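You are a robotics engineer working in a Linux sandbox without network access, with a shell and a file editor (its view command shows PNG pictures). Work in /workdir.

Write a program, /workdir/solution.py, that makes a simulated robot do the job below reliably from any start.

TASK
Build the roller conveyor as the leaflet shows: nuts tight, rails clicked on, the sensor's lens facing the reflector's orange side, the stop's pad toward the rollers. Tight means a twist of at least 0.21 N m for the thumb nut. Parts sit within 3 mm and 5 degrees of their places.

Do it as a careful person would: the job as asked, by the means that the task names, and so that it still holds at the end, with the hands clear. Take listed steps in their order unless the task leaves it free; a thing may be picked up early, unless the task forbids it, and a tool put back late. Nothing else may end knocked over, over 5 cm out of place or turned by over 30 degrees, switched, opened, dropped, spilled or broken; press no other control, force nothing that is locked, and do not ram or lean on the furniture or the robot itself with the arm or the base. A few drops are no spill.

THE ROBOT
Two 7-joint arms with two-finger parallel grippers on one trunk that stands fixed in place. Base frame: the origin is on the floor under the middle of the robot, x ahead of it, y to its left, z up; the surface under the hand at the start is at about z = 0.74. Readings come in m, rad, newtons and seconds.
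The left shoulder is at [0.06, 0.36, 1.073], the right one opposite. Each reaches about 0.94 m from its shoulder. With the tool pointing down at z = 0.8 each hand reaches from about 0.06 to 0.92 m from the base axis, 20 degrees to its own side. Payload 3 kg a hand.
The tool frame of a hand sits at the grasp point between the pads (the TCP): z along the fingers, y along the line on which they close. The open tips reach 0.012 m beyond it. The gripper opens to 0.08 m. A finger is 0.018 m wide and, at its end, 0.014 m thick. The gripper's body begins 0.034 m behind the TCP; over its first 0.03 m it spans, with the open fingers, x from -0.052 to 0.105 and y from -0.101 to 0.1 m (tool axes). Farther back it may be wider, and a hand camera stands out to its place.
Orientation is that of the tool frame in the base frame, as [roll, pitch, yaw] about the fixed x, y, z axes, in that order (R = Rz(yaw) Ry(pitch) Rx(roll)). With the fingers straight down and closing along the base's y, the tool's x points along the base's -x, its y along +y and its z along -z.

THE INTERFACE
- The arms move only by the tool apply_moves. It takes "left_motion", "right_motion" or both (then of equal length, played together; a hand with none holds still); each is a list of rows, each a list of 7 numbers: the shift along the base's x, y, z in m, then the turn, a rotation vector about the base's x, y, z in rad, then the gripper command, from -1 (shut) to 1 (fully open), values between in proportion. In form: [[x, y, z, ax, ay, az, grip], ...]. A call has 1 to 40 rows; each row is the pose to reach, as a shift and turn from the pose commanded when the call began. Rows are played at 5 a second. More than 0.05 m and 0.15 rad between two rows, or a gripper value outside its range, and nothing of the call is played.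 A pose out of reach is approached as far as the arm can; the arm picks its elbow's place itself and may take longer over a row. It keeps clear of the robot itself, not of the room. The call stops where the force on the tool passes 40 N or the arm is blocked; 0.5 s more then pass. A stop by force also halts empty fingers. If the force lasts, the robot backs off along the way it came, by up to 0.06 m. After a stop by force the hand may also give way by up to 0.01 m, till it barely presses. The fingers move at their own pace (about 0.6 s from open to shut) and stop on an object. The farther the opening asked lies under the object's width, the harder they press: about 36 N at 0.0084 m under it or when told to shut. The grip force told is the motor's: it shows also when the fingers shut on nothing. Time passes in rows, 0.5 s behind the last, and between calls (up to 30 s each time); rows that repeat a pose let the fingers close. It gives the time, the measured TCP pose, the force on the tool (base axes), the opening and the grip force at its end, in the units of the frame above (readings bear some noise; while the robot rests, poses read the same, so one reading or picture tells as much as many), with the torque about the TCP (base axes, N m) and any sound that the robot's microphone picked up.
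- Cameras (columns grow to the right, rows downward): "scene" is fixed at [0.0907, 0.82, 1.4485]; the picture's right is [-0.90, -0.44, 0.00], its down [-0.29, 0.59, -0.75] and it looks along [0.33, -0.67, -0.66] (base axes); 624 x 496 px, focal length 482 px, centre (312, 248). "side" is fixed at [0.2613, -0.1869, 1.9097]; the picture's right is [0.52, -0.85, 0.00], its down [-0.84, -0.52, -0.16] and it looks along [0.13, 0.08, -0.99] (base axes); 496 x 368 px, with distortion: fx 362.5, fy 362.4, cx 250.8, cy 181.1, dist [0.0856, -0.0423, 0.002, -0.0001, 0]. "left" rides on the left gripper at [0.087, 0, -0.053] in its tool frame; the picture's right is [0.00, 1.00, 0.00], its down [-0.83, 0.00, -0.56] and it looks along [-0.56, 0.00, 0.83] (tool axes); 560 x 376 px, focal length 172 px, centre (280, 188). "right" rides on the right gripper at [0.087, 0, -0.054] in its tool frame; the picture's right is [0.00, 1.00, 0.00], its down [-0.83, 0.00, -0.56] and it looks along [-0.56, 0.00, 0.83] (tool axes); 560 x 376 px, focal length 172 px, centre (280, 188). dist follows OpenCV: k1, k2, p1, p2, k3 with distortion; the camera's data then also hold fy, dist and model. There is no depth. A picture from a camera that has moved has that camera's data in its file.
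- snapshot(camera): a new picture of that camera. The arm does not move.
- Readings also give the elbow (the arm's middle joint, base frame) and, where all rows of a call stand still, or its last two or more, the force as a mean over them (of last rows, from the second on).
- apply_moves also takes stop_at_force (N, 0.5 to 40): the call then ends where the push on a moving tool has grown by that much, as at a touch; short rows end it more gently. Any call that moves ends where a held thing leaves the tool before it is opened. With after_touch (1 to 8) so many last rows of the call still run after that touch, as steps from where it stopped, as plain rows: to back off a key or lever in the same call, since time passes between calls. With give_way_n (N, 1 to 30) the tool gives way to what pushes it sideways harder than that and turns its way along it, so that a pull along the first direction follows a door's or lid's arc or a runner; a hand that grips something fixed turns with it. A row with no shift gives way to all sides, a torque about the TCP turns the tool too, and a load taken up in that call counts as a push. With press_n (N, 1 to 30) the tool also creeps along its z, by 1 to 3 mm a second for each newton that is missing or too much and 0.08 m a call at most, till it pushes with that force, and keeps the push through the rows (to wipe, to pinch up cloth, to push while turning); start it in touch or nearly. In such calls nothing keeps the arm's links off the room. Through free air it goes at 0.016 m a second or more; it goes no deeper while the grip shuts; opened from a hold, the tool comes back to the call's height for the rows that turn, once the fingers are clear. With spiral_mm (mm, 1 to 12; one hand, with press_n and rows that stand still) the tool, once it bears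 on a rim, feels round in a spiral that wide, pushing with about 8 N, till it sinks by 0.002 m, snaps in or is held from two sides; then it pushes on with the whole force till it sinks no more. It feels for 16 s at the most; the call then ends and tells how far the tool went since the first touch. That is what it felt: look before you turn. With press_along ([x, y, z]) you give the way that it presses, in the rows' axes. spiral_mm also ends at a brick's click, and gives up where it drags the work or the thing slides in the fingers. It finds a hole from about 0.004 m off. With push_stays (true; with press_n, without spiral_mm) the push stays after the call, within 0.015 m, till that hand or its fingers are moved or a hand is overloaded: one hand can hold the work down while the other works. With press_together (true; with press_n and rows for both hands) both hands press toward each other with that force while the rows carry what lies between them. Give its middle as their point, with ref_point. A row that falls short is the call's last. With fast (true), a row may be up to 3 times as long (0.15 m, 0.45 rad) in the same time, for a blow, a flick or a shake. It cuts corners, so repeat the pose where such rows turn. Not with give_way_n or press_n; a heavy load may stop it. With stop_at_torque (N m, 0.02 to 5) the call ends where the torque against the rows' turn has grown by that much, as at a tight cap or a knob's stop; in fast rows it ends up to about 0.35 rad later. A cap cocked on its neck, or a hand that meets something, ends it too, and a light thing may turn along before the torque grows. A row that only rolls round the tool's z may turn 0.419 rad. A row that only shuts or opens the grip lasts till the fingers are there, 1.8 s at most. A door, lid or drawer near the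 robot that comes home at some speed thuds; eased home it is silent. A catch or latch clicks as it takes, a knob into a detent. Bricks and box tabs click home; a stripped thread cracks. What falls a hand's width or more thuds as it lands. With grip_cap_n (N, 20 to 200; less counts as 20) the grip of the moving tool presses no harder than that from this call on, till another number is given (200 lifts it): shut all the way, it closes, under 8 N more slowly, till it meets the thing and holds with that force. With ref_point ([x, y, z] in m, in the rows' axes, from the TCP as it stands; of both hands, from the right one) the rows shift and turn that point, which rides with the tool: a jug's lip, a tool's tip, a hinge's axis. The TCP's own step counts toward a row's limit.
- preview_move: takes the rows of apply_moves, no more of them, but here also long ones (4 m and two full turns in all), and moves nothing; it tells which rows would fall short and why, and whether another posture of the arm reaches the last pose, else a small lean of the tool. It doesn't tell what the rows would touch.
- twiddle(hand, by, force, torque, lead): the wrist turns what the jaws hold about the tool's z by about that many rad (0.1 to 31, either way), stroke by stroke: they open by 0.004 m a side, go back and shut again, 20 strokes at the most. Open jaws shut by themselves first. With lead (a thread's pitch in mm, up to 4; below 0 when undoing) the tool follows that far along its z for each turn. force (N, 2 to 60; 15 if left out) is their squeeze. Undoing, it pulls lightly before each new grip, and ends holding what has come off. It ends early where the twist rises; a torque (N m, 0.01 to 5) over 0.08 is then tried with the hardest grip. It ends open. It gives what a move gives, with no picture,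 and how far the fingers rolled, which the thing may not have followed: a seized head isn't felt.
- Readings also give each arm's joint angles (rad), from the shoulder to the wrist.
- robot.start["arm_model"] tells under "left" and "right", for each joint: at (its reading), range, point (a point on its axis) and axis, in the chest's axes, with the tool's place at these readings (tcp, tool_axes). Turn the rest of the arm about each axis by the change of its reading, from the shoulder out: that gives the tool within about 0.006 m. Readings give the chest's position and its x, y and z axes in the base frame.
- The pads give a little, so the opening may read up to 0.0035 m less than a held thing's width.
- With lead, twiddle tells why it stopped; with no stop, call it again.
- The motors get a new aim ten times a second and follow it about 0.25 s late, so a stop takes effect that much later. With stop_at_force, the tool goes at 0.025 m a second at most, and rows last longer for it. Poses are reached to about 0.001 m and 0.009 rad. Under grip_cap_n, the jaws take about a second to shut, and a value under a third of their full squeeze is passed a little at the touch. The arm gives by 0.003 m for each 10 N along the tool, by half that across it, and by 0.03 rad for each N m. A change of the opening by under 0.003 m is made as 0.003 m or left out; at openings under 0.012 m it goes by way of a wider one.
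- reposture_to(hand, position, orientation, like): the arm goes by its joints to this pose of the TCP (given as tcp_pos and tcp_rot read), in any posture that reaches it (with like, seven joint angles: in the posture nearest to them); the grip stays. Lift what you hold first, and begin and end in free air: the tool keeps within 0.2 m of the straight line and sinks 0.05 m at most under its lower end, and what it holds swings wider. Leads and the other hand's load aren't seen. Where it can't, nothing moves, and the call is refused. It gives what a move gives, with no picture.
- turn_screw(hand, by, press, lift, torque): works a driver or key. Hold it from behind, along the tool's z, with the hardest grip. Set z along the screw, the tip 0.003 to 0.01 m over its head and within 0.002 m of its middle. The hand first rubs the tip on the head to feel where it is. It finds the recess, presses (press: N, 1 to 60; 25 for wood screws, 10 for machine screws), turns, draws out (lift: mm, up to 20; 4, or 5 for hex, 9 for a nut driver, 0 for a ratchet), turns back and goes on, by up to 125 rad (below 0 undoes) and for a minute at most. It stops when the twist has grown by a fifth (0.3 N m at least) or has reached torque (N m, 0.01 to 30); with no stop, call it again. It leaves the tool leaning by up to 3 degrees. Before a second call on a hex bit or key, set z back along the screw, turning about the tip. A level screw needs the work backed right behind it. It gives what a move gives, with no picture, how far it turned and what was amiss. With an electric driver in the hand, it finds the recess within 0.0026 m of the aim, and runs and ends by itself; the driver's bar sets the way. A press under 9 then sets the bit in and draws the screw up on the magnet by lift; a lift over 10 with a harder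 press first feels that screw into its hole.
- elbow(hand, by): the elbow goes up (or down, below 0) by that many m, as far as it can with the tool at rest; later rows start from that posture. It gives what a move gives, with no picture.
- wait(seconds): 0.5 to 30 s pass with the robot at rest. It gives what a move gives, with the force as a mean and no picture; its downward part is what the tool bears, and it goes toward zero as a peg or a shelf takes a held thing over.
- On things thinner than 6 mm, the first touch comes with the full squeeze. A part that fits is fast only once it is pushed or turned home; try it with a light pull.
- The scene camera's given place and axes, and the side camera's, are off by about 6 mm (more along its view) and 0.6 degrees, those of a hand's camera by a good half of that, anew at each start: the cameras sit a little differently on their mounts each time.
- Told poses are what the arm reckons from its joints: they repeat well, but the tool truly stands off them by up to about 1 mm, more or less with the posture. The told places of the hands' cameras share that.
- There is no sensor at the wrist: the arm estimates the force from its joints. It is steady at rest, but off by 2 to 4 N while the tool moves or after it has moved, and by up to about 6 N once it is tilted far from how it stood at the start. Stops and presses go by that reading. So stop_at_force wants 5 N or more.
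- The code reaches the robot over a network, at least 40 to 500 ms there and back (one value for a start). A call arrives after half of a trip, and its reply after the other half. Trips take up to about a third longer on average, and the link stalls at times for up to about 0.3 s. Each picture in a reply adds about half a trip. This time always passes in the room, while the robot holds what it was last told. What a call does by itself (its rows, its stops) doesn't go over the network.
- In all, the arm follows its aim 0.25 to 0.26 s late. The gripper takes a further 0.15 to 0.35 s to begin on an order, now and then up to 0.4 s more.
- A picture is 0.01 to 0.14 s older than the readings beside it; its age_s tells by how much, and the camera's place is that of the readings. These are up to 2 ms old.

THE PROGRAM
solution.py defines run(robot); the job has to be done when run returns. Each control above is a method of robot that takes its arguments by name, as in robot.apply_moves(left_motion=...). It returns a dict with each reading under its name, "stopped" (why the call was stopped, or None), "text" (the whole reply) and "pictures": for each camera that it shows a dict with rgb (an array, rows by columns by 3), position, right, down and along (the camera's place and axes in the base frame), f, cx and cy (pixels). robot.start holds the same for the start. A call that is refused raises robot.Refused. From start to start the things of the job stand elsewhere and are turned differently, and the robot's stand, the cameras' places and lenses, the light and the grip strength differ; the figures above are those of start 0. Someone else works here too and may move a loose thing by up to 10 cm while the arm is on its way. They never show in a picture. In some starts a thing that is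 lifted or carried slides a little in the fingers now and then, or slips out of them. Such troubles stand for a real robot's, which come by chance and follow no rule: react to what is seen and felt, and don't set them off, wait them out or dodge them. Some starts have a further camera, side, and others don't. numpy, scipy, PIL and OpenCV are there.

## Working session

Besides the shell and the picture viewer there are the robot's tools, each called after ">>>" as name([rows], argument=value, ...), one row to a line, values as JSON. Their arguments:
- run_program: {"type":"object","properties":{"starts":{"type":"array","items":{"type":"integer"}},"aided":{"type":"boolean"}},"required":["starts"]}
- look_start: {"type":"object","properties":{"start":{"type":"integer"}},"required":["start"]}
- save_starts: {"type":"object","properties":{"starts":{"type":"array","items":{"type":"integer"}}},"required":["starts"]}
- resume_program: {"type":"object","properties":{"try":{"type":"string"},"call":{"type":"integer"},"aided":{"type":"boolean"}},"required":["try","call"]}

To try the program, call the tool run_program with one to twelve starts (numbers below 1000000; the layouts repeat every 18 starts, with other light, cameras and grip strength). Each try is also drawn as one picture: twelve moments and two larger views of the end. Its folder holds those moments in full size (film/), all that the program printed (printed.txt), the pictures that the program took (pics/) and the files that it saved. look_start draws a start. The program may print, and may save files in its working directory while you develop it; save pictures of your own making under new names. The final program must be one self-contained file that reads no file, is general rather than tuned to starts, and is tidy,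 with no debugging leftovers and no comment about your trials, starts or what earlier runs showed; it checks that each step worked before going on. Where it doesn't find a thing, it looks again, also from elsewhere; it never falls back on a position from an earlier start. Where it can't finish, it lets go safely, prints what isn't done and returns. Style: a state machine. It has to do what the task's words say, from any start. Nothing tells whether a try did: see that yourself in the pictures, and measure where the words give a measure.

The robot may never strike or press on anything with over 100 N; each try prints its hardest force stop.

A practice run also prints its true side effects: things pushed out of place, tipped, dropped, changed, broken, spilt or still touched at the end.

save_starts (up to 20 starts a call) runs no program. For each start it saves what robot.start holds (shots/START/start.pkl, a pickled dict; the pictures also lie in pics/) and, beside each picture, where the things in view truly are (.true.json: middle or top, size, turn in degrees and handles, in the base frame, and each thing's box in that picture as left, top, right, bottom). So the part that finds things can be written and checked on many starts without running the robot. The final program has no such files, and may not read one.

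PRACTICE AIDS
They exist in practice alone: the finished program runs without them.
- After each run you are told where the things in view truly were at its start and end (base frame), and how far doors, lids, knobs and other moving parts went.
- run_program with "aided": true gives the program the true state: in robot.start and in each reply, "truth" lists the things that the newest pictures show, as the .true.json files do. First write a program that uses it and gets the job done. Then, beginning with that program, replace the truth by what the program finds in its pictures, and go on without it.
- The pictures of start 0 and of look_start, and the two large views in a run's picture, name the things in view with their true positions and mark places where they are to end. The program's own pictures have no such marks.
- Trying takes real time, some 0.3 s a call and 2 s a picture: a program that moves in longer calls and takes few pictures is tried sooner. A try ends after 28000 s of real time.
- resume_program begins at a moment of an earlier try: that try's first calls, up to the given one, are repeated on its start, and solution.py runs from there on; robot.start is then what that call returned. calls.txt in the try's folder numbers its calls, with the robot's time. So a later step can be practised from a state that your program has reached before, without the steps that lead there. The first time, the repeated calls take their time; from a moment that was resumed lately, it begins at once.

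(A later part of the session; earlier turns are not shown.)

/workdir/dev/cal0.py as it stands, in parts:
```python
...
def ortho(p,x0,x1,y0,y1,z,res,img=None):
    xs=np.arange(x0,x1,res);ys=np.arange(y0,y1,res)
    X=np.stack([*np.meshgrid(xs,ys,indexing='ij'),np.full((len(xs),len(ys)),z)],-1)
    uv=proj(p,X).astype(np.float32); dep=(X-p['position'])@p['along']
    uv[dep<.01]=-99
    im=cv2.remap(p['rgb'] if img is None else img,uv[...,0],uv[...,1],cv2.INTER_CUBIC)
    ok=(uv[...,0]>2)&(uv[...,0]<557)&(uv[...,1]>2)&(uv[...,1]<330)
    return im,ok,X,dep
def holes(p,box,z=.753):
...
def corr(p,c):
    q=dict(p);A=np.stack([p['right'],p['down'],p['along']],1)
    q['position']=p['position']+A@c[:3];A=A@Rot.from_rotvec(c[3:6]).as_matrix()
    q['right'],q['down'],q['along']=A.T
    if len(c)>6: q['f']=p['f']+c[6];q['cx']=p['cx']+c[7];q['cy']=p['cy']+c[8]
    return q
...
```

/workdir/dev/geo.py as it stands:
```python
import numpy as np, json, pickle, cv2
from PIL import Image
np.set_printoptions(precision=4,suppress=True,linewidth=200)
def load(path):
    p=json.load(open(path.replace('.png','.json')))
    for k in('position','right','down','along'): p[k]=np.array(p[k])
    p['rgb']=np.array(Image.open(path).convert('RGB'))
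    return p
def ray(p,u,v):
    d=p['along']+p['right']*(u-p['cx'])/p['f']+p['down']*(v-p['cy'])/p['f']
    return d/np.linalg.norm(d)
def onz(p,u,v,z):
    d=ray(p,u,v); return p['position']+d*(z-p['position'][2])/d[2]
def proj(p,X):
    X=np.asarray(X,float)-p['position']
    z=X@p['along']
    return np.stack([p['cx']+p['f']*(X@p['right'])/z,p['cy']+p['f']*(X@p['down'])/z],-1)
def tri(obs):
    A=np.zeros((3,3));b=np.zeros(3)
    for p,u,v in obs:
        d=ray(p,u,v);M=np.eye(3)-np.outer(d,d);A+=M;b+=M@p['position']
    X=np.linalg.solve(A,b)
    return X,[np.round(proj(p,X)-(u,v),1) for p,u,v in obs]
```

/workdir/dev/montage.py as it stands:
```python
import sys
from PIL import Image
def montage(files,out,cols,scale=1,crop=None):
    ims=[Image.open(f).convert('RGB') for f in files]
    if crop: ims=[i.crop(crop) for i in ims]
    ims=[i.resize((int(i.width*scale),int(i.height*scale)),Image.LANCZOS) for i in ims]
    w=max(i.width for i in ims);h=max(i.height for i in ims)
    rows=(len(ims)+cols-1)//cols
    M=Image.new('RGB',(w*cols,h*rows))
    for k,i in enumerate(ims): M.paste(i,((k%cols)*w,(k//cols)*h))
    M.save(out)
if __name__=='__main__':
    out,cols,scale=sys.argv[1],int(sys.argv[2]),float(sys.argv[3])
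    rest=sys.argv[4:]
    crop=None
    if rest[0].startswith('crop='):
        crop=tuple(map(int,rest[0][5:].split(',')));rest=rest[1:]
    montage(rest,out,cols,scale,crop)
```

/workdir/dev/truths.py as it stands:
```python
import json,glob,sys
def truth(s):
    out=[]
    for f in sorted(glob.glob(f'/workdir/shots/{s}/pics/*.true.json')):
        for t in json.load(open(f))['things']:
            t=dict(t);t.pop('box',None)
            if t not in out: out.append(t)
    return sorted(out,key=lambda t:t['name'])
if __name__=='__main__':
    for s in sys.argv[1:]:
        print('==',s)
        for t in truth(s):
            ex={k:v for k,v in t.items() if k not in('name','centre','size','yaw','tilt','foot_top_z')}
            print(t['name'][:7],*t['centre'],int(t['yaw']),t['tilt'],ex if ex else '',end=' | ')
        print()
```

```bash
cd /workdir/dev && cat > cal1.py <<'E'
from cal0 import *
def lattice(P,pitch=.0127):
    P=P[:,:2]
    d=np.linalg.norm(P[:,None]-P[None],axis=2)
    ph=np.exp(2j*np.pi*P/pitch)
    W=(d<.04)
    sc=((W@ph)*ph.conj()).real.sum(1);k=sc.argmax()
    Hm=np.array([[1/pitch,0,-P[k,0]/pitch],[0,1/pitch,-P[k,1]/pitch],[0,0,1]])
    for r in(.04,.07,.12,.2,.5,.5):
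        q=cv2.perspectiveTransform(P[None],Hm)[0];ij=np.round(q)
        g=(d[k]<r)&(np.abs(q-ij).max(1)<(.12 if r<.5 else .07))
        Hm,_=cv2.findHomography(P[g],ij[g])
    return ij,g
out={}
for h in('left','right'):
    fs=sorted(glob.glob(f'../runs/004_start0/pics/*{h}.png'))
    ps=[load(f) for f in fs]
    M=[]
    o=np.array([.4912,-.0262])
    for k,p in enumerate(ps):
        P,uv=holes(p,(.365,.615,-.235,.18))
        if len(P)<100: continue
        ij,g=lattice(P);ij=ij[g];P=P[g];uv=uv[g]
        off=np.median((P[:,:2]-o)/.0127-ij,0);ij+=np.round(off)
        ci=np.unique(ij[:,0],return_counts=True);cj=np.unique(ij[:,1],return_counts=True)
        print(fs[k][-13:],len(P),(off-np.round(off))*12.7,ci[0][ci[1]>3][[0,-1]],cj[0][cj[1]>3][[0,-1]])
        M.append((k,ij,uv))
    for free in (0,1,2):
        x=np.r_[np.zeros(6),0,-.5,-.5,o,.753,0,.0127,.0127]
        def model(x,ij):
            c,s=np.cos(x[12]),np.sin(x[12])
            return np.c_[x[9:11]+(x[13:15]*ij)@np.array([[c,s],[-s,c]]),np.full(len(ij),x[11])]
        idx=[0,1,2,3,4,5,9,10,11,12]+([13,14] if free else [])+([6,7,8] if free==2 else [])
        def res(y):
            z=x.copy();z[idx]=y
            return np.concatenate([(proj(corr(ps[k],z[:9]),model(z,ij))-uv).ravel() for k,ij,uv in M])
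        r=least_squares(res,x[idx],loss='soft_l1',f_scale=.3,x_scale='jac');x[idx]=r.x
        print(h,'t',x[:3]*1000,'r',np.degrees(x[3:6]),'f',x[6:9],'plate',x[9:12]*1000,np.degrees(x[12]),x[13:15]*1000,'rms',np.sqrt(np.mean(r.fun**2)))
        if free==1: out[h]=x.copy()
    for k,ij,uv in M:
        q=corr(ps[k],x[:9]);P=np.array([onz(q,u,v,x[11]) for u,v in uv]);d=(P-model(x,ij))*1000
        print(fs[k][-13:],len(ij),d.mean(0)[:2].round(2),d.std(0)[:2].round(2))
pickle.dump(out,open('cal0.pkl','wb'))
E
python3 cal1.py
```

```text
/003_left.png 266 [-2.8731  5.5827] [-8.  9.] [-3. 14.]
/006_left.png 462 [-1.7378 -2.2156] [-8.  9.] [-15.  15.]
/008_left.png 391 [-2.7468 -2.2312] [-7.  9.] [-14.  15.]
/010_left.png 395 [2.9293 0.8213] [-8.  9.] [-13.  14.]
/013_left.png 291 [3.4902 1.3781] [-8.  8.] [-15.   5.]
/015_left.png 392 [-5.255  -1.5786] [-7.  9.] [-15.  15.]
/018_left.png 373 [-0.5478  1.7713] [-8.  9.] [-15.  12.]
/020_left.png 270 [0.4554 5.7734] [-8.  9.] [-3. 14.]
/025_left.png 165 [-1.7892 -5.86  ] [-8.  8.] [ 2. 15.]
/030_left.png 90 [1.8996 0.3989] [-4.  9.] [ 6. 12.]
/032_left.png 190 [-3.8637 -3.5161] [-8.  5.] [-8. 15.]
/035_left.png 198 [-0.39   -3.8295] [-9.  1.] [-15.  14.]
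/037_left.png 255 [-6.2435 -0.6413] [-7.  9.] [-12.  12.]
left t [-1.6662  1.2415  0.5584] r [ 0.2878  0.6022 -0.6598] f [ 0.  -0.5 -0.5] plate [490.662  -25.3777 753.9006] 0.24068543658108604 [12.7 12.7] rms 3.2607514760271497
left t [-1.6618  1.4797  0.2093] r [ 0.3449  0.5964 -0.6309] f [ 0.  -0.5 -0.5] plate [490.6144 -25.5303 753.8473] 0.16952377839988217 [12.714  12.7678] rms 3.2291278166886648
left t [-0.824   4.4219  9.0694] r [ 1.5997  0.6186 -0.7238] f [-11.7077   0.4068  -1.6639] plate [490.8537 -25.8245 755.6625] 0.3369873294514955 [12.7399 12.7925] rms 2.890965731139648
/003_left.png 266 [0.99 5.54] [1.   1.81]
/006_left.png 462 [-1.17 -1.72] [2.08 3.08]
/008_left.png 391 [-0.37 -1.72] [0.49 0.68]
/010_left.png 395 [4.56 0.13] [0.77 0.43]
/013_left.png 291 [4.04 0.38] [0.93 0.57]
/015_left.png 392 [-3.44 -2.43] [1.09 1.3 ]
/018_left.png 373 [0.2  1.47] [0.79 0.51]
/020_left.png 270 [0.98 5.89] [0.81 0.27]
/025_left.png 165 [ 1.4 -1.8] [0.95 1.59]
/030_left.png 90 [ 5.55 -0.72] [0.7  0.49]
/032_left.png 190 [-0.93 -1.49] [0.86 1.24]
/035_left.png 198 [-0.2  -0.43] [1.02 1.19]
/037_left.png 255 [-3.82  0.71] [1.87 0.68]
041_right.png 230 [ 2.6724 -4.9196] [-8.  8.] [-14.   3.]
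043_right.png 407 [ 0.6062 -2.627 ] [-8.  8.] [-14.  15.]
046_right.png 313 [ 0.7218 -1.5484] [-6.  8.] [-14.  12.]
048_right.png 272 [ 4.901 -6.297] [-8.  8.] [-13.   7.]
051_right.png 298 [-3.7692 -4.5377] [-7.  9.] [-14.  14.]
053_right.png 307 [0.5724 5.4567] [-8.  8.] [-15.  11.]
056_right.png 287 [ 1.2217 -2.4762] [-8.  8.] [-14.   7.]
058_right.png 249 [ 4.2484 -6.2313] [-8.  5.] [-14.  15.]
060_right.png 49 [ 4.1365 -6.2169] [-9. -7.] [-2. -2.]
063_right.png 149 [1.6269 6.2166] [-7.  8.] [-11.   3.]
065_right.png 107 [-1.6916 -0.8024] [-7. -2.] [-5. 11.]
068_right.png 116 [ 5.085  -0.0115] [-8.  8.] [-15.  -5.]
075_right.png 121 [-2.7222 -6.0384] [-4.  9.] [-15.  -5.]
078_right.png 127 [-3.8168  0.0497] [3. 9.] [-15.   3.]
080_right.png 133 [-3.3271  0.715 ] [-8.  9.] [-14.  -4.]
right t [0.3692 0.3221 2.1788] r [ 0.1563 -0.0659 -0.6429] f [ 0.  -0.5 -0.5] plate [489.415  -29.5164 758.72  ] 0.5350182438548365 [12.7 12.7] rms 4.532653856280248
right t [-0.8073 -0.1492  2.5532] r [ 0.2255  0.3489 -0.7773] f [ 0.  -0.5 -0.5] plate [489.1846 -28.3568 756.6836] 0.6130104779988367 [12.8683 13.0295] rms 4.367648074060985
right t [-5.5907  7.1826 -1.9418] r [-0.6661 -0.0915 -0.3559] f [-0.8301 -6.7171  8.1497] plate [490.0611 -27.3583 760.4604] 0.15498117211724793 [12.9518 13.0698] rms 4.019727275573866
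041_right.png 230 [ 0.14 -4.77] [0.61 1.06]
043_right.png 407 [0.29 0.18] [0.54 0.61]
046_right.png 313 [ 0.07 -2.3 ] [0.26 1.51]
048_right.png 272 [ 5.38 -5.15] [1.71 0.64]
051_right.png 298 [-2.13 -5.64] [0.62 1.9 ]
053_right.png 307 [0.12 4.83] [1.92 0.56]
056_right.png 287 [2.04 1.51] [1.64 0.75]
058_right.png 249 [ 2.53 -3.48] [0.4  1.59]
060_right.png 49 [ 0.81 -3.36] [0.52 3.31]
063_right.png 149 [-1.52  6.31] [1.49 0.9 ]
065_right.png 107 [-0.41  0.17] [0.47 0.78]
068_right.png 116 [1.27 1.36] [1.24 0.46]
075_right.png 121 [ 0.69 -6.68] [0.62 1.55]
078_right.png 127 [-4.54 -1.07] [0.5  0.56]
080_right.png 133 [-1.8   5.75] [1.09 1.19]
```

```bash
cd /workdir/dev && python3 - <<'E'
from cal0 import *
p=load('../runs/004_start0/pics/006_left.png')
im,ok,X,dep=ortho(p,.36,.62,-.24,.19,.753,.0003)
Image.fromarray(im).save('../v/a.png')
E
```

```text
(no output)
```

View /workdir/v/a.png

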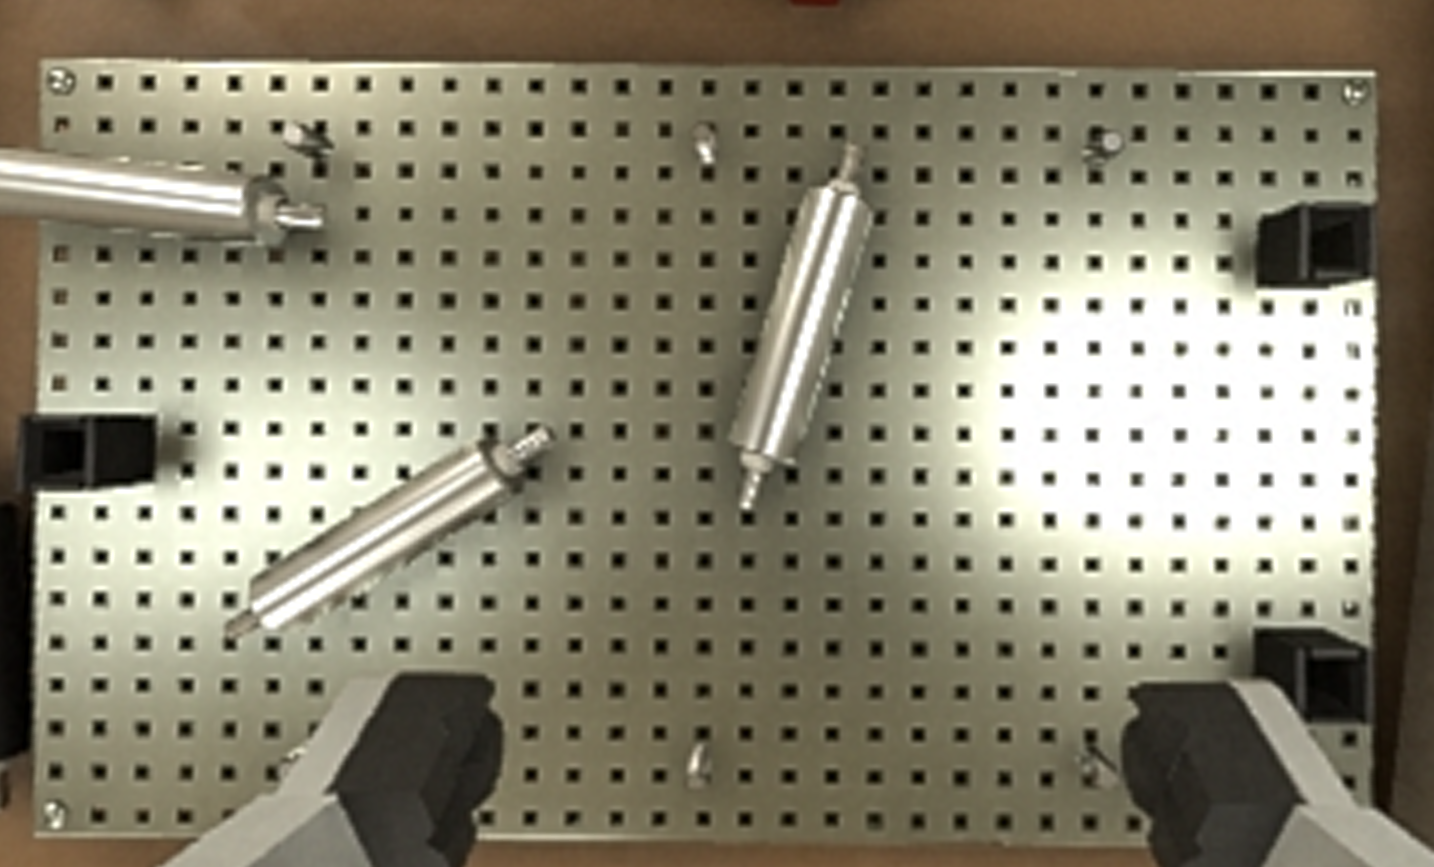

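```bash
cd /workdir/dev && cat > cal1.py <<'E'
from cal0 import *
def lattice(P,pitch=.0127):
    P=P[:,:2]
    d=np.linalg.norm(P[:,None]-P[None],axis=2)
    ph=np.exp(2j*np.pi*P/pitch)
    W=(d<.04)
    sc=((W@ph)*ph.conj()).real.sum(1);k=sc.argmax()
    Hm=np.array([[1/pitch,0,-P[k,0]/pitch],[0,1/pitch,-P[k,1]/pitch],[0,0,1]])
    for r in(.04,.07,.12,.2,.5,.5):
        q=cv2.perspectiveTransform(P[None],Hm)[0];ij=np.round(q)
        g=(d[k]<r)&(np.abs(q-ij).max(1)<(.12 if r<.5 else .07))
        Hm,_=cv2.findHomography(P[g],ij[g])
    return ij,g
def model(x,ij):
    c,s=np.cos(x[12]),np.sin(x[12])
    return np.c_[x[9:11]+(x[13:15]*ij)@np.array([[c,s],[-s,c]]),np.full(len(ij),x[11])]
out={}
for h in('left','right'):
    fs=sorted(glob.glob(f'../runs/004_start0/pics/*{h}.png'))
    ps=[load(f) for f in fs]
    M=[]
    o=np.array([.4955,-.028])
    for k,p in enumerate(ps):
        P,uv=holes(p,(.365,.625,-.235,.18))
        if len(P)<100: continue
        ij,g=lattice(P);ij=ij[g]+(.5,0);P=P[g];uv=uv[g]
        if len(P)<80: continue
        off=np.median((P[:,:2]-o)/.0127-ij,0);ij+=np.round(off)
        M.append((k,ij,uv))
    for free in (0,0,1,2):
        x=np.r_[np.zeros(6),0,-.5,-.5,o,.753,0,.0127,.0127]
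        idx=[0,1,2,3,4,5,9,10,11,12]+([13,14] if free else [])+([6,7,8] if free==2 else [])
        def res(y):
            z=x.copy();z[idx]=y
            return np.concatenate([(proj(corr(ps[k],z[:9]),model(z,ij))-uv).ravel() for k,ij,uv in M])
        r=least_squares(res,x[idx],loss='soft_l1',f_scale=.3,x_scale='jac');x[idx]=r.x
        print(h,'t',x[:3]*1000,'r',np.degrees(x[3:6]),'f',x[6:9],'plate',x[9:12]*1000,np.degrees(x[12]).round(3),x[13:15]*1000,'rms',np.sqrt(np.mean(r.fun**2)).round(3))
        if free==0: out[h]=x.copy()
        for k,ij,uv in M:
            q=corr(ps[k],x[:9]);P=np.array([onz(q,u,v,x[11]) for u,v in uv]);d=(P-model(x,ij))*1000
            ij+=np.round(d.mean(0)[:2]/12.7)
            if free==2: print(fs[k][-13:],len(ij),d.mean(0)[:2].round(2),d.std(0)[:2].round(2),ij.min(0),ij.max(0))
pickle.dump(out,open('cal0.pkl','wb'))
E
python3 cal1.py
```

```text
left t [-1.891   3.1578  4.0305] r [ 0.0487  0.1918 -0.4442] f [ 0.  -0.5 -0.5] plate [499.5612 -28.5609 752.8534] 0.009 [12.7 12.7] rms 3.781
left t [-1.7374  3.264   4.8169] r [ 0.0472  0.0878 -0.4489] f [ 0.  -0.5 -0.5] plate [499.8612 -28.8596 752.3648] -0.009 [12.7 12.7] rms 0.178
left t [-1.7405  3.1824  4.9389] r [ 0.0362  0.0866 -0.4493] f [ 0.  -0.5 -0.5] plate [499.8382 -28.8188 752.2999] -0.011 [12.6928 12.6891] rms 0.172
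left t [-1.7477  3.116   4.7486] r [ 0.0094  0.0828 -0.4477] f [ 0.2573 -0.5178 -0.4687] plate [499.826  -28.8129 752.257 ] -0.013 [12.692  12.6881] rms 0.17
/003_left.png 266 [-0.07 -0.1 ] [0.13 0.1 ] [-8.5 -3. ] [ 8.5 15. ]
/006_left.png 462 [0.07 0.09] [0.15 0.14] [ -8.5 -15. ] [ 8.5 15. ]
/008_left.png 391 [-0.09  0.15] [0.15 0.13] [ -7.5 -15. ] [ 8.5 15. ]
/010_left.png 410 [-0.13  0.04] [0.15 0.16] [ -9.5 -13. ] [ 8.5 14. ]
/013_left.png 307 [ 0.04 -0.06] [0.12 0.14] [ -8.5 -15. ] [8.5 5. ]
/015_left.png 410 [0.08 0.01] [0.13 0.16] [ -8.5 -15. ] [ 8.5 15. ]
/018_left.png 373 [ 0.02 -0.11] [0.16 0.14] [ -8.5 -15. ] [ 8.5 12. ]
/020_left.png 270 [0.06 0.05] [0.11 0.17] [-8.5 -3. ] [ 8.5 15. ]
/025_left.png 165 [ 0.14 -0.08] [0.14 0.09] [-8.5  1. ] [ 7.5 15. ]
/030_left.png 90 [ 0.08 -0.47] [0.2  0.24] [-8.5  6. ] [ 8.5 15. ]
/032_left.png 190 [-0.04 -0.03] [0.23 0.2 ] [ -9.5 -14. ] [ 4.5 15. ]
/035_left.png 198 [-0.13  0.14] [0.25 0.22] [ -9.5 -15. ] [ 0.5 15. ]
/037_left.png 264 [-0.09  0.16] [0.14 0.17] [ -8.5 -12. ] [ 8.5 14. ]
right t [-0.9724 -4.6378 10.137 ] r [ 0.0624  0.0676 -0.2408] f [ 0.  -0.5 -0.5] plate [493.9765 -32.2382 751.1009] 0.084 [12.7 12.7] rms 3.247
right t [ 0.3993 -3.4649  8.6564] r [ 0.2273 -0.4664 -0.0288] f [ 0.  -0.5 -0.5] plate [494.5658 -32.8638 753.1717] -0.222 [12.7 12.7] rms 2.549
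right t [ 0.4141 -3.6132  8.7431] r [ 0.2297 -0.4931  0.0136] f [ 0.  -0.5 -0.5] plate [494.7268 -32.7125 752.4883] -0.275 [12.7617 12.7938] rms 2.392
right t [ 0.6608 -3.2701  5.757 ] r [-0.2074 -0.3245 -0.0512] f [3.3987 0.4213 1.304 ] plate [494.4971 -32.8381 752.3777] -0.153 [12.7388 12.7735] rms 2.43
041_right.png 242 [0.32 0.77] [0.27 0.59] [ -8.5 -15. ] [8.5 3. ]
043_right.png 425 [-0.03 -0.06] [0.35 0.31] [ -8.5 -15. ] [ 8.5 15. ]
046_right.png 330 [-0.22  0.51] [0.33 0.71] [ -6.5 -14. ] [ 8.5 14. ]
051_right.png 307 [-0.09  0.84] [0.5  0.69] [ -7.5 -14. ] [ 9.5 15. ]
053_right.png 320 [ 2.84 -3.9 ] [0.47 1.13] [ -8.5 -14. ] [ 8.5 15. ]
058_right.png 248 [ 0.14 -0.34] [0.51 0.49] [ -8.5 -14. ] [ 6.5 15. ]
063_right.png 151 [-3.84 -4.  ] [0.52 0.41] [ -7.5 -10. ] [8.5 7. ]
065_right.png 107 [0.34 2.79] [0.29 0.4 ] [ -7.5 -14. ] [-2.5 14. ]
068_right.png 117 [ 4.13 -2.79] [0.25 0.91] [ -8.5 -15. ] [8.5 4. ]
075_right.png 119 [-2.98 -3.42] [1.24 0.97] [ -7.5 -15. ] [ 9.5 -2. ]
078_right.png 127 [0.1  1.45] [0.17 0.76] [  2.5 -15. ] [8.5 6. ]
080_right.png 133 [ 3.3  -3.48] [0.3  0.25] [ -8.5 -14. ] [ 8.5 -2. ]
```

```bash
cd /workdir/dev && sed -i 's/o=np.array(\[.4955,-.028\])/o=np.array([.4999,-.0289])/' cal1.py && python3 - <<'E'
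import re
s=open('cal1.py').read()
s=s.replace("ps=[load(f) for f in fs]","ps=[load(f) for f in fs];c0=np.array([0,0,0,0,0,0.] if h=='left' else [0,.006,.003,0,0,0])")
s=s.replace("holes(p,(","holes(corr(p,c0),(")
open('cal1.py','w').write(s)
E
python3 cal1.py | grep right
```

```text
right t [ 0.6641  1.0667 11.5851] r [-0.137   0.0605 -0.1452] f [ 0.  -0.5 -0.5] plate [500.4063 -30.4326 753.0601] 0.024 [12.7 12.7] rms 3.949
right t [ 0.8116  1.404  11.4113] r [-0.0652  0.0126 -0.137 ] f [ 0.  -0.5 -0.5] plate [500.5147 -30.4306 753.4641] 0.004 [12.7 12.7] rms 0.241
right t [ 0.8158  1.3919 11.4278] r [-0.0654  0.0117 -0.1367] f [ 0.  -0.5 -0.5] plate [500.5173 -30.4205 753.4295] 0.004 [12.7026 12.7019] rms 0.241
right t [ 0.9311  1.7049 11.1154] r [-0.1135  0.0202 -0.1375] f [ 0.1221 -0.3371 -0.0872] plate [500.5173 -30.43   753.6039] 0.004 [12.7029 12.7011] rms 0.236
041_right.png 241 [-0.02  0.14] [0.18 0.13] [ -8.5 -15. ] [8.5 3. ]
043_right.png 424 [ 0.15 -0.05] [0.2  0.15] [ -8.5 -15. ] [ 8.5 15. ]
046_right.png 322 [-0.24 -0.3 ] [0.2  0.18] [ -6.5 -14. ] [ 8.5 14. ]
048_right.png 286 [0.09 0.03] [0.17 0.19] [ -8.5 -13. ] [8.5 8. ]
051_right.png 319 [-0.1  -0.14] [0.17 0.16] [ -8.5 -15. ] [ 8.5 15. ]
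053_right.png 322 [-0.13 -0.07] [0.12 0.15] [ -8.5 -14. ] [ 8.5 14. ]
056_right.png 300 [-0.12  0.19] [0.13 0.15] [ -8.5 -14. ] [8.5 7. ]
058_right.png 248 [-0.01  0.03] [0.19 0.13] [ -8.5 -14. ] [ 7.5 15. ]
063_right.png 152 [0.21 0.28] [0.25 0.2 ] [ -8.5 -10. ] [7.5 7. ]
065_right.png 107 [0.01 0.04] [0.16 0.23] [ -8.5 -14. ] [-3.5 14. ]
068_right.png 114 [0.27 0.24] [0.19 0.17] [ -8.5 -15. ] [7.5 4. ]
075_right.png 120 [ 0.09 -0.13] [0.25 0.24] [ -8.5 -15. ] [ 8.5 -2. ]
078_right.png 127 [0.1  0.21] [0.12 0.12] [  2.5 -15. ] [8.5 6. ]
080_right.png 135 [ 0.22 -0.11] [0.16 0.13] [ -8.5 -15. ] [ 8.5 -3. ]
```

```bash
cd /workdir/dev && cat > meas.py <<'E'
from cal0 import *
from PIL import ImageDraw
CAL=pickle.load(open('/workdir/dev/cal0.pkl','rb'))
def L(n,run='004_start0'):
    f=glob.glob(f'/workdir/runs/{run}/pics/{n:03d}_*.png')[0];h='left' if 'left' in f else 'right'
    q=corr(load(f),CAL[h][:9]);q['position']=q['position']-CAL[h][9:12]+(.5,-.03,.7527);return q
def plane(p,o,a,b,ar,br,res=.00015,tick=10,gain=1):
    "a -> right, b -> down; ranges in mm"
    o,a,b=map(np.array,(o,a,b))
    A,B=np.meshgrid(np.arange(ar[0]/1000,ar[1]/1000,res),np.arange(br[0]/1000,br[1]/1000,res))
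    uv=proj(p,o+A[...,None]*a+B[...,None]*b).astype(np.float32)
    im=cv2.remap(p['rgb'],uv[...,0],uv[...,1],cv2.INTER_CUBIC)
    im=Image.fromarray(np.uint8(np.clip(255*(im/255.)**(1/gain),0,255)));d=ImageDraw.Draw(im)
    xs=range(int(np.ceil(ar[0]/tick))*tick,int(ar[1]),tick);ys=range(int(np.ceil(br[0]/tick))*tick,int(br[1]),tick)
    for x in xs:
        u=(x-ar[0])/1000/res;d.text((u-5,0),str(x),fill=(255,255,0))
        for y in ys:
            v=(y-br[0])/1000/res;d.line([u-2,v,u+2,v],fill=(0,255,0));d.line([u,v-2,u,v+2],fill=(0,255,0))
    for y in ys: d.text((0,(y-br[0])/1000/res-5),str(y),fill=(255,255,0))
    return im
def stack(rows,out):
    W=max(sum(i.width+4 for i in r) for r in rows);H=sum(max(i.height for i in r)+4 for r in rows)
    M=Image.new('RGB',(W,H));y=0
    for r in rows:
        x=0
        for i in r: M.paste(i,(x,y));x+=i.width+4
        y+=max(i.height for i in r)+4
    M.save('/workdir/v/'+out)
E
python3 - <<'E'
from meas import *
a,b=L(23),L(30)
k=1/1.7
print(onz(b,(1035-952)*k,(1398-1138)*k,.742),onz(b,(1622-952)*k,(1451-1138)*k,.742))
print(onz(a,700*k,(1406-1138)*k,.74),onz(a,797*k,(1471-1138)*k,.792),onz(b,(997-952)*k,(1558-1138)*k,.792))
yaw=np.radians(175);ex=np.array([np.cos(yaw),np.sin(yaw),0]);ey=np.array([-ex[1],ex[0],0]);c=np.array([.475,.225,.74])
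stack([[plane(a,c+ey*.0295,ex,[0,0,-1],(-60,160),(-60,5))],[plane(L(25),c+(0,0,.002),ex,ey,(-60,160),(-40,40))],[plane(L(25),c+(0,0,.052),ex,ey,(-160,60),(15,40))],[plane(L(30),c+(0,0,.002),ex,ey,(-160,60),(-40,40))]],'a.png')
E
```

```text
[0.3315 0.2665 0.742 ] [0.6239 0.2401 0.742 ]
[0.3273 0.2102 0.74  ] [0.3288 0.2093 0.792 ] [0.3302 0.2126 0.792 ]
```

View /workdir/v/a.png

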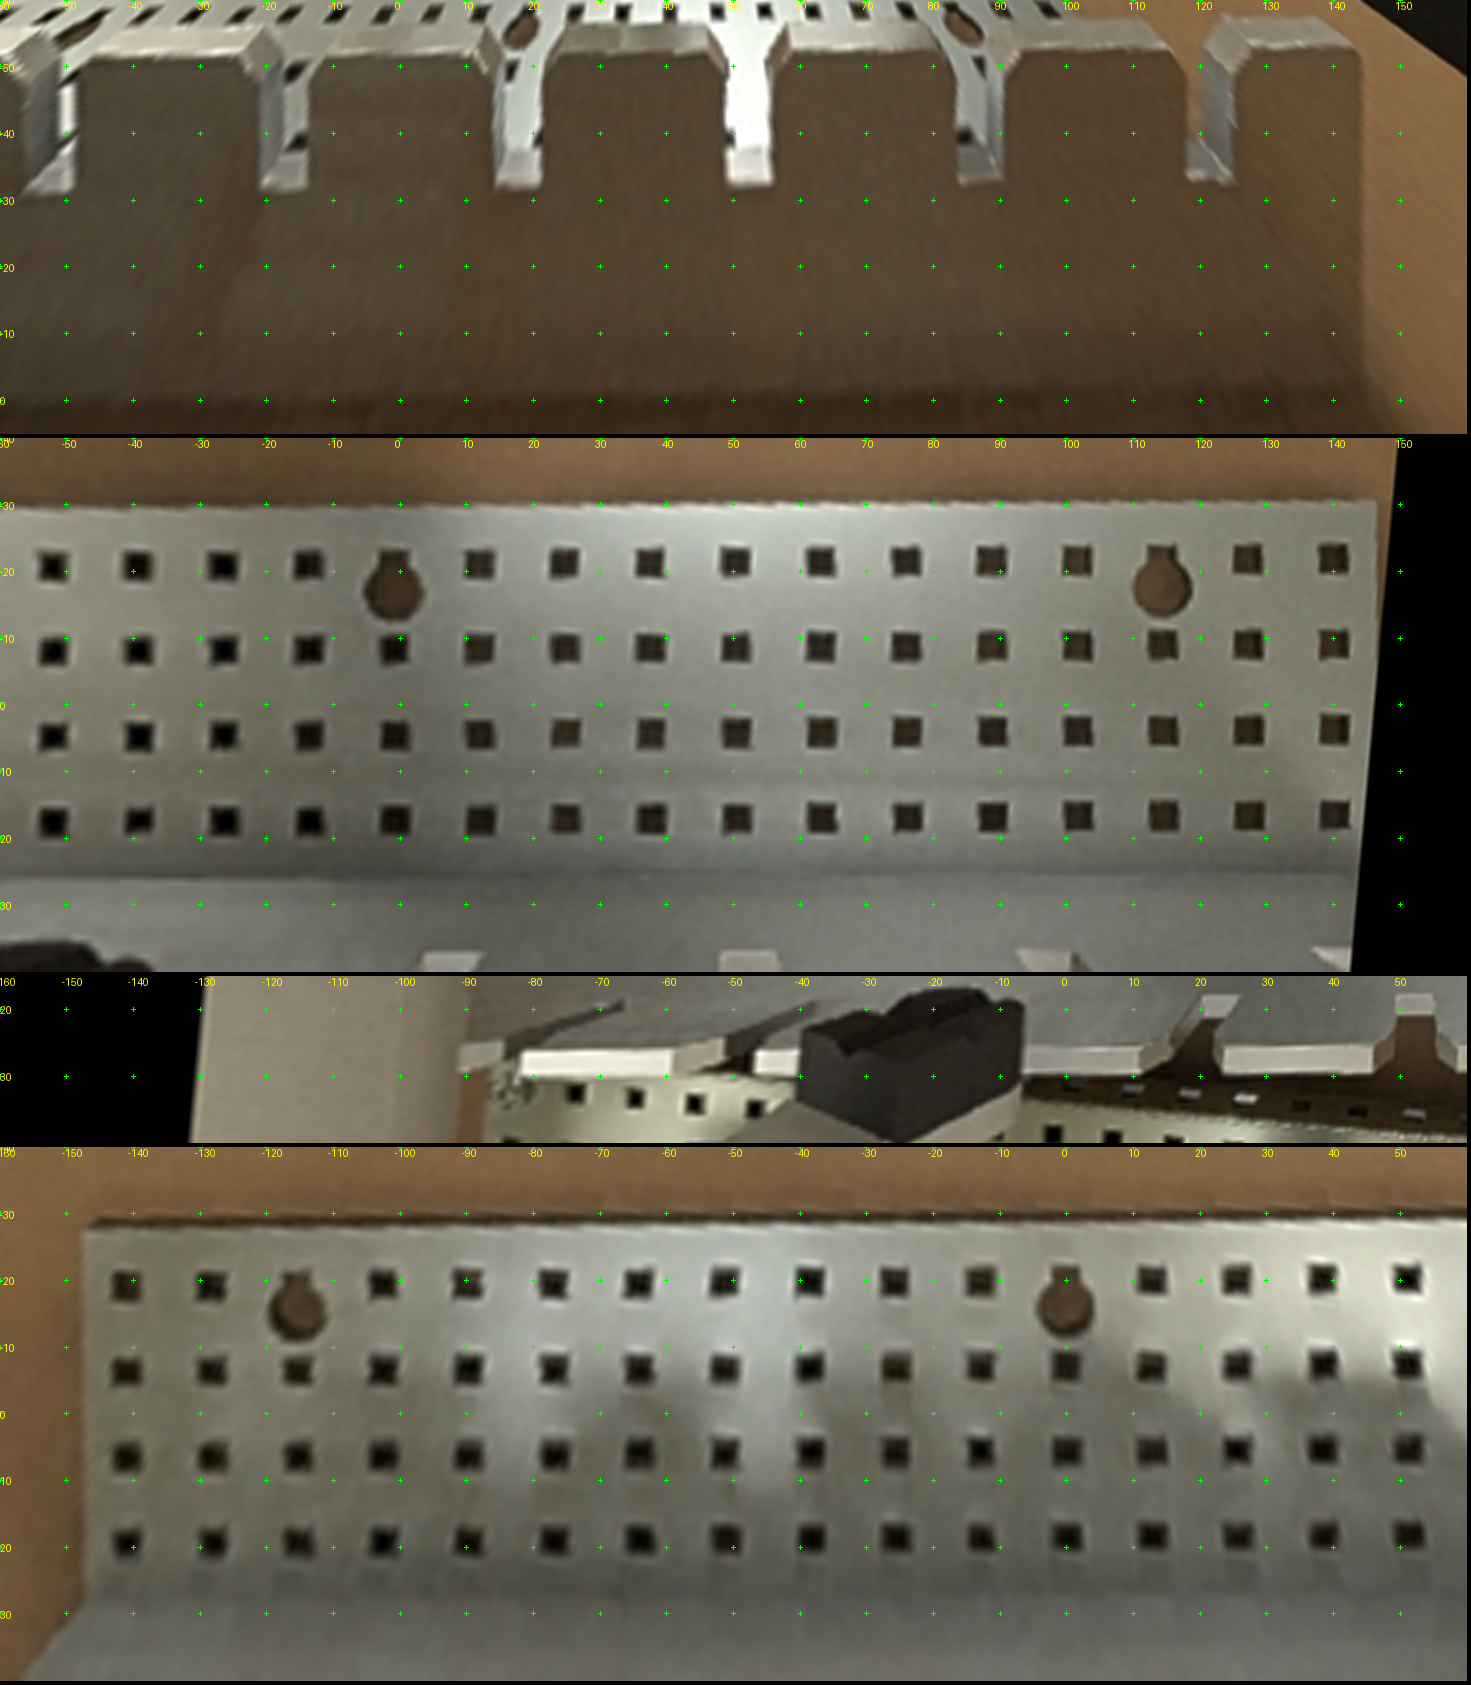

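```bash
cd /workdir/dev && python3 - <<'E'
from meas import *
C=np.array([.5,-.03,.7527]);X,Y,Z=np.eye(3)
def dr(a): return np.array([np.cos(np.radians(a)),np.sin(np.radians(a)),0])
r1=[plane(L(8),C+X*.0889,Y,-Z,(-15,15),(-30,5),tick=5),plane(L(10),C+X*.0889+Y*.1143,dr(-30),-Z,(-15,15),(-30,5),tick=5),plane(L(63),C-X*.0889,dr(-35),-Z,(-15,15),(-30,5),tick=5),
 plane(L(32),C-X*.0889+Y*.1143,dr(50),-Z,(-15,15),(-30,5),tick=5),plane(L(8),C-X*.0889+Y*.1143,Y,X,(-15,15),(-15,15),tick=5),plane(L(65),C-X*.0889+Z*.018,Y,X,(-15,15),(-15,15),tick=5),plane(L(65),C-X*.0889-Y*.1143+Z*.012,Y,X,(-15,15),(-15,15),tick=5)]
r2=[plane(L(23),C+Z*.022,Y,X,(155,195),(45,85),tick=5,gain=2.5),plane(L(10),C,Y,X,(150,195),(-85,-40),tick=5,gain=2.5),plane(L(8),C+Y*.167,X,-Z,(-85,-40),(-35,5),tick=5,gain=2.5),plane(L(46),C-Y*.167,X,-Z,(-22,22),(-35,5),tick=5,gain=2.5),plane(L(41),C+Z*.022,Y,X,(-200,-155),(-22,22),tick=5,gain=2.5)]
r3=[plane(L(8),[.463,-.002,.7627],dr(163),dr(73),(-60,60),(-18,18),tick=5),plane(L(35),[.294,.114,.758],X,Y,(-20,20),(-20,20),tick=5,gain=2),plane(L(63),[.312,.051,.74],X,-Z,(-20,20),(-30,10),tick=5,gain=2)]
r4=[plane(L(41),C-Z*.008,X,Y,(-200,150),(-350,-215),res=.0003,tick=10),plane(L(58),C-Z*.008,X,Y,(-210,-140),(-165,40),res=.0005,tick=20),plane(L(63),C+Z*.012,X,Y,(-200,-150),(-160,-100),res=.0002,tick=10)]
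r5=[plane(L(73),C-Y*.328-Z*.0127,X,-Z,(-200,150),(-50,5),res=.0003,tick=10),plane(L(70),[.6,-.03,.74],Y,-Z,(-400,-220),(-50,5),res=.0005,tick=20)]
stack([r1,r2,r3,r4,r5],'a.png')
E
```

```text
(no output)
```

View /workdir/v/a.png

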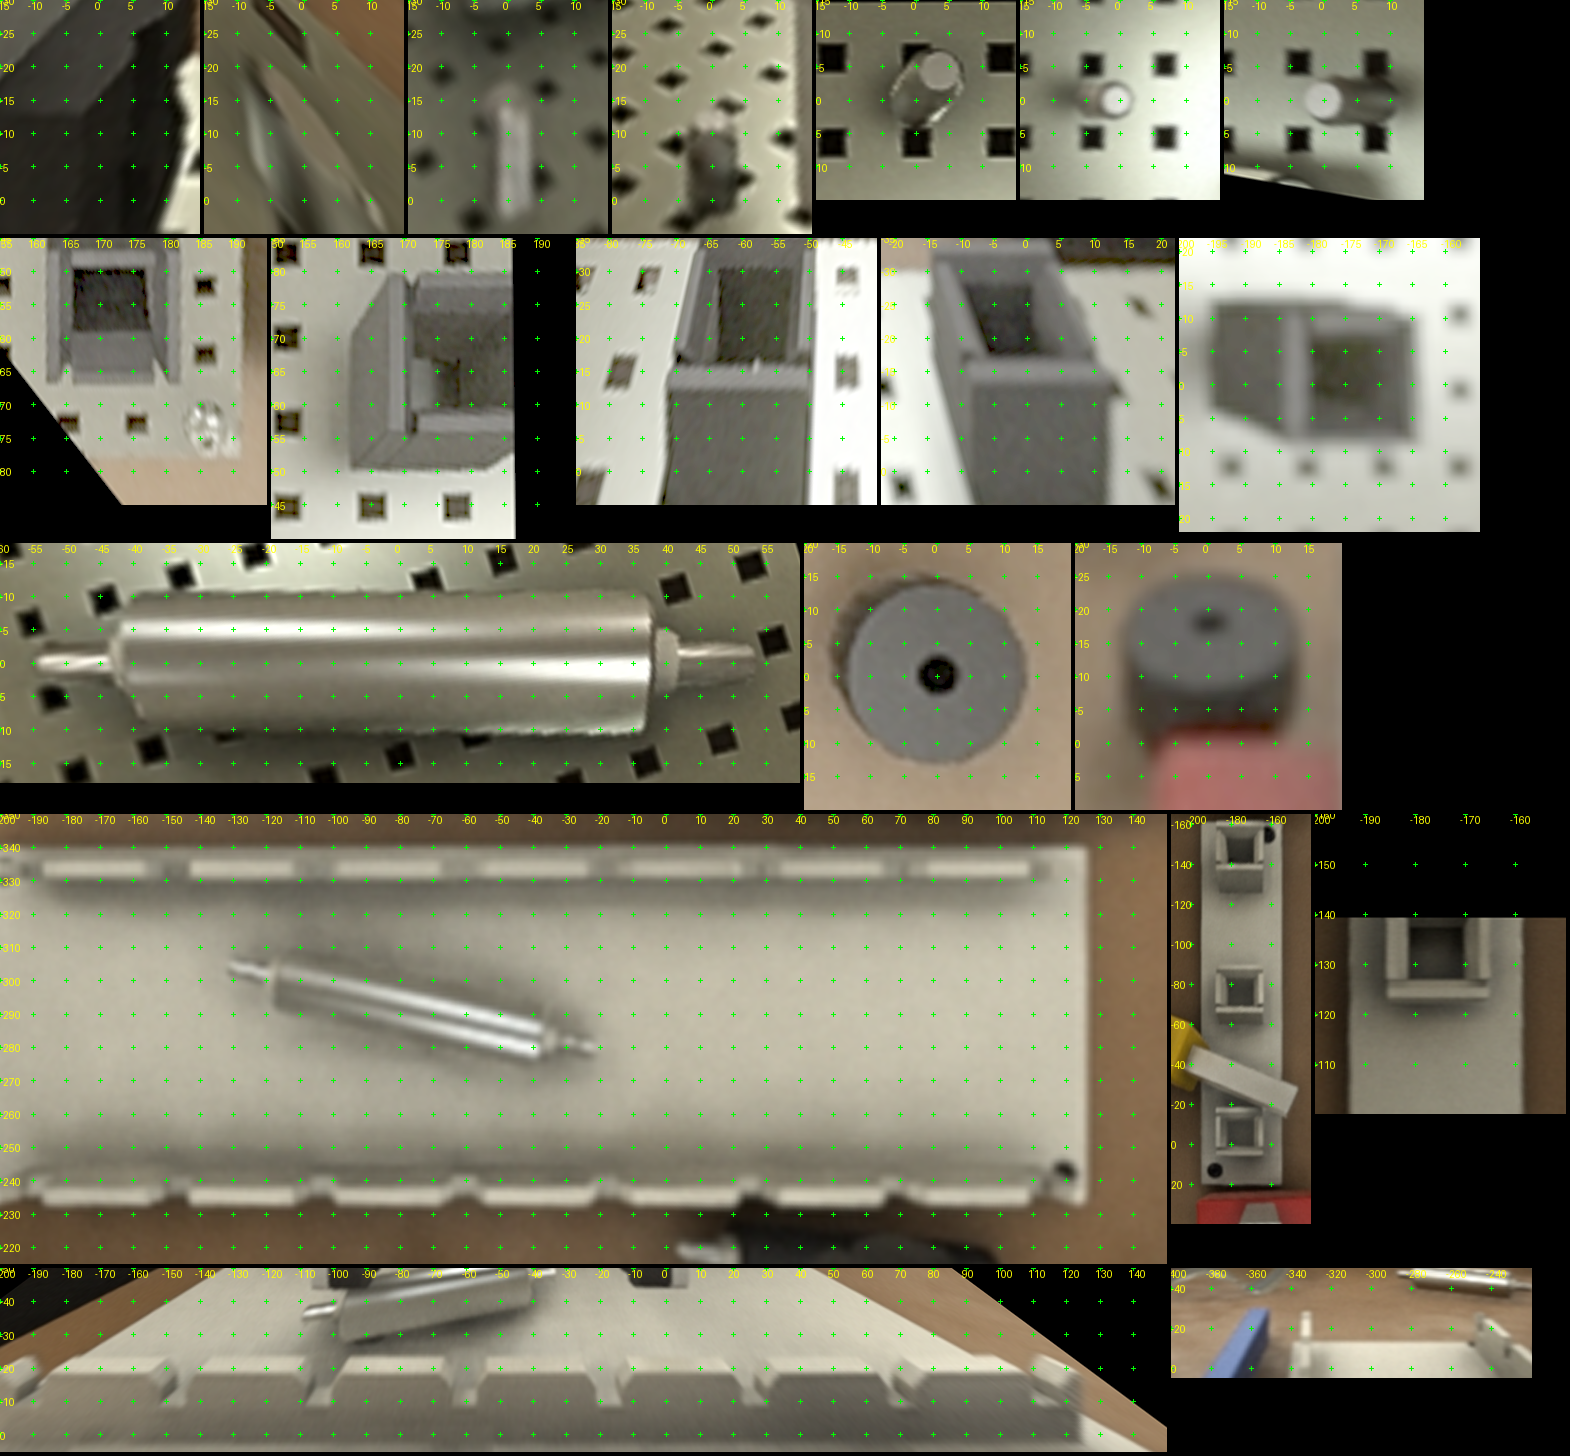

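```bash
cd /workdir
python3 dev/montage.py v/a.png 5 1 crop=100,0,470,260 shots/{1,2,3,4,5,6,7,8,9,10}/pics/000_right.png shots/{7,10,11,12,13,14,15,16,17,19}/pics/000_left.png
```

```text
(no output)
```

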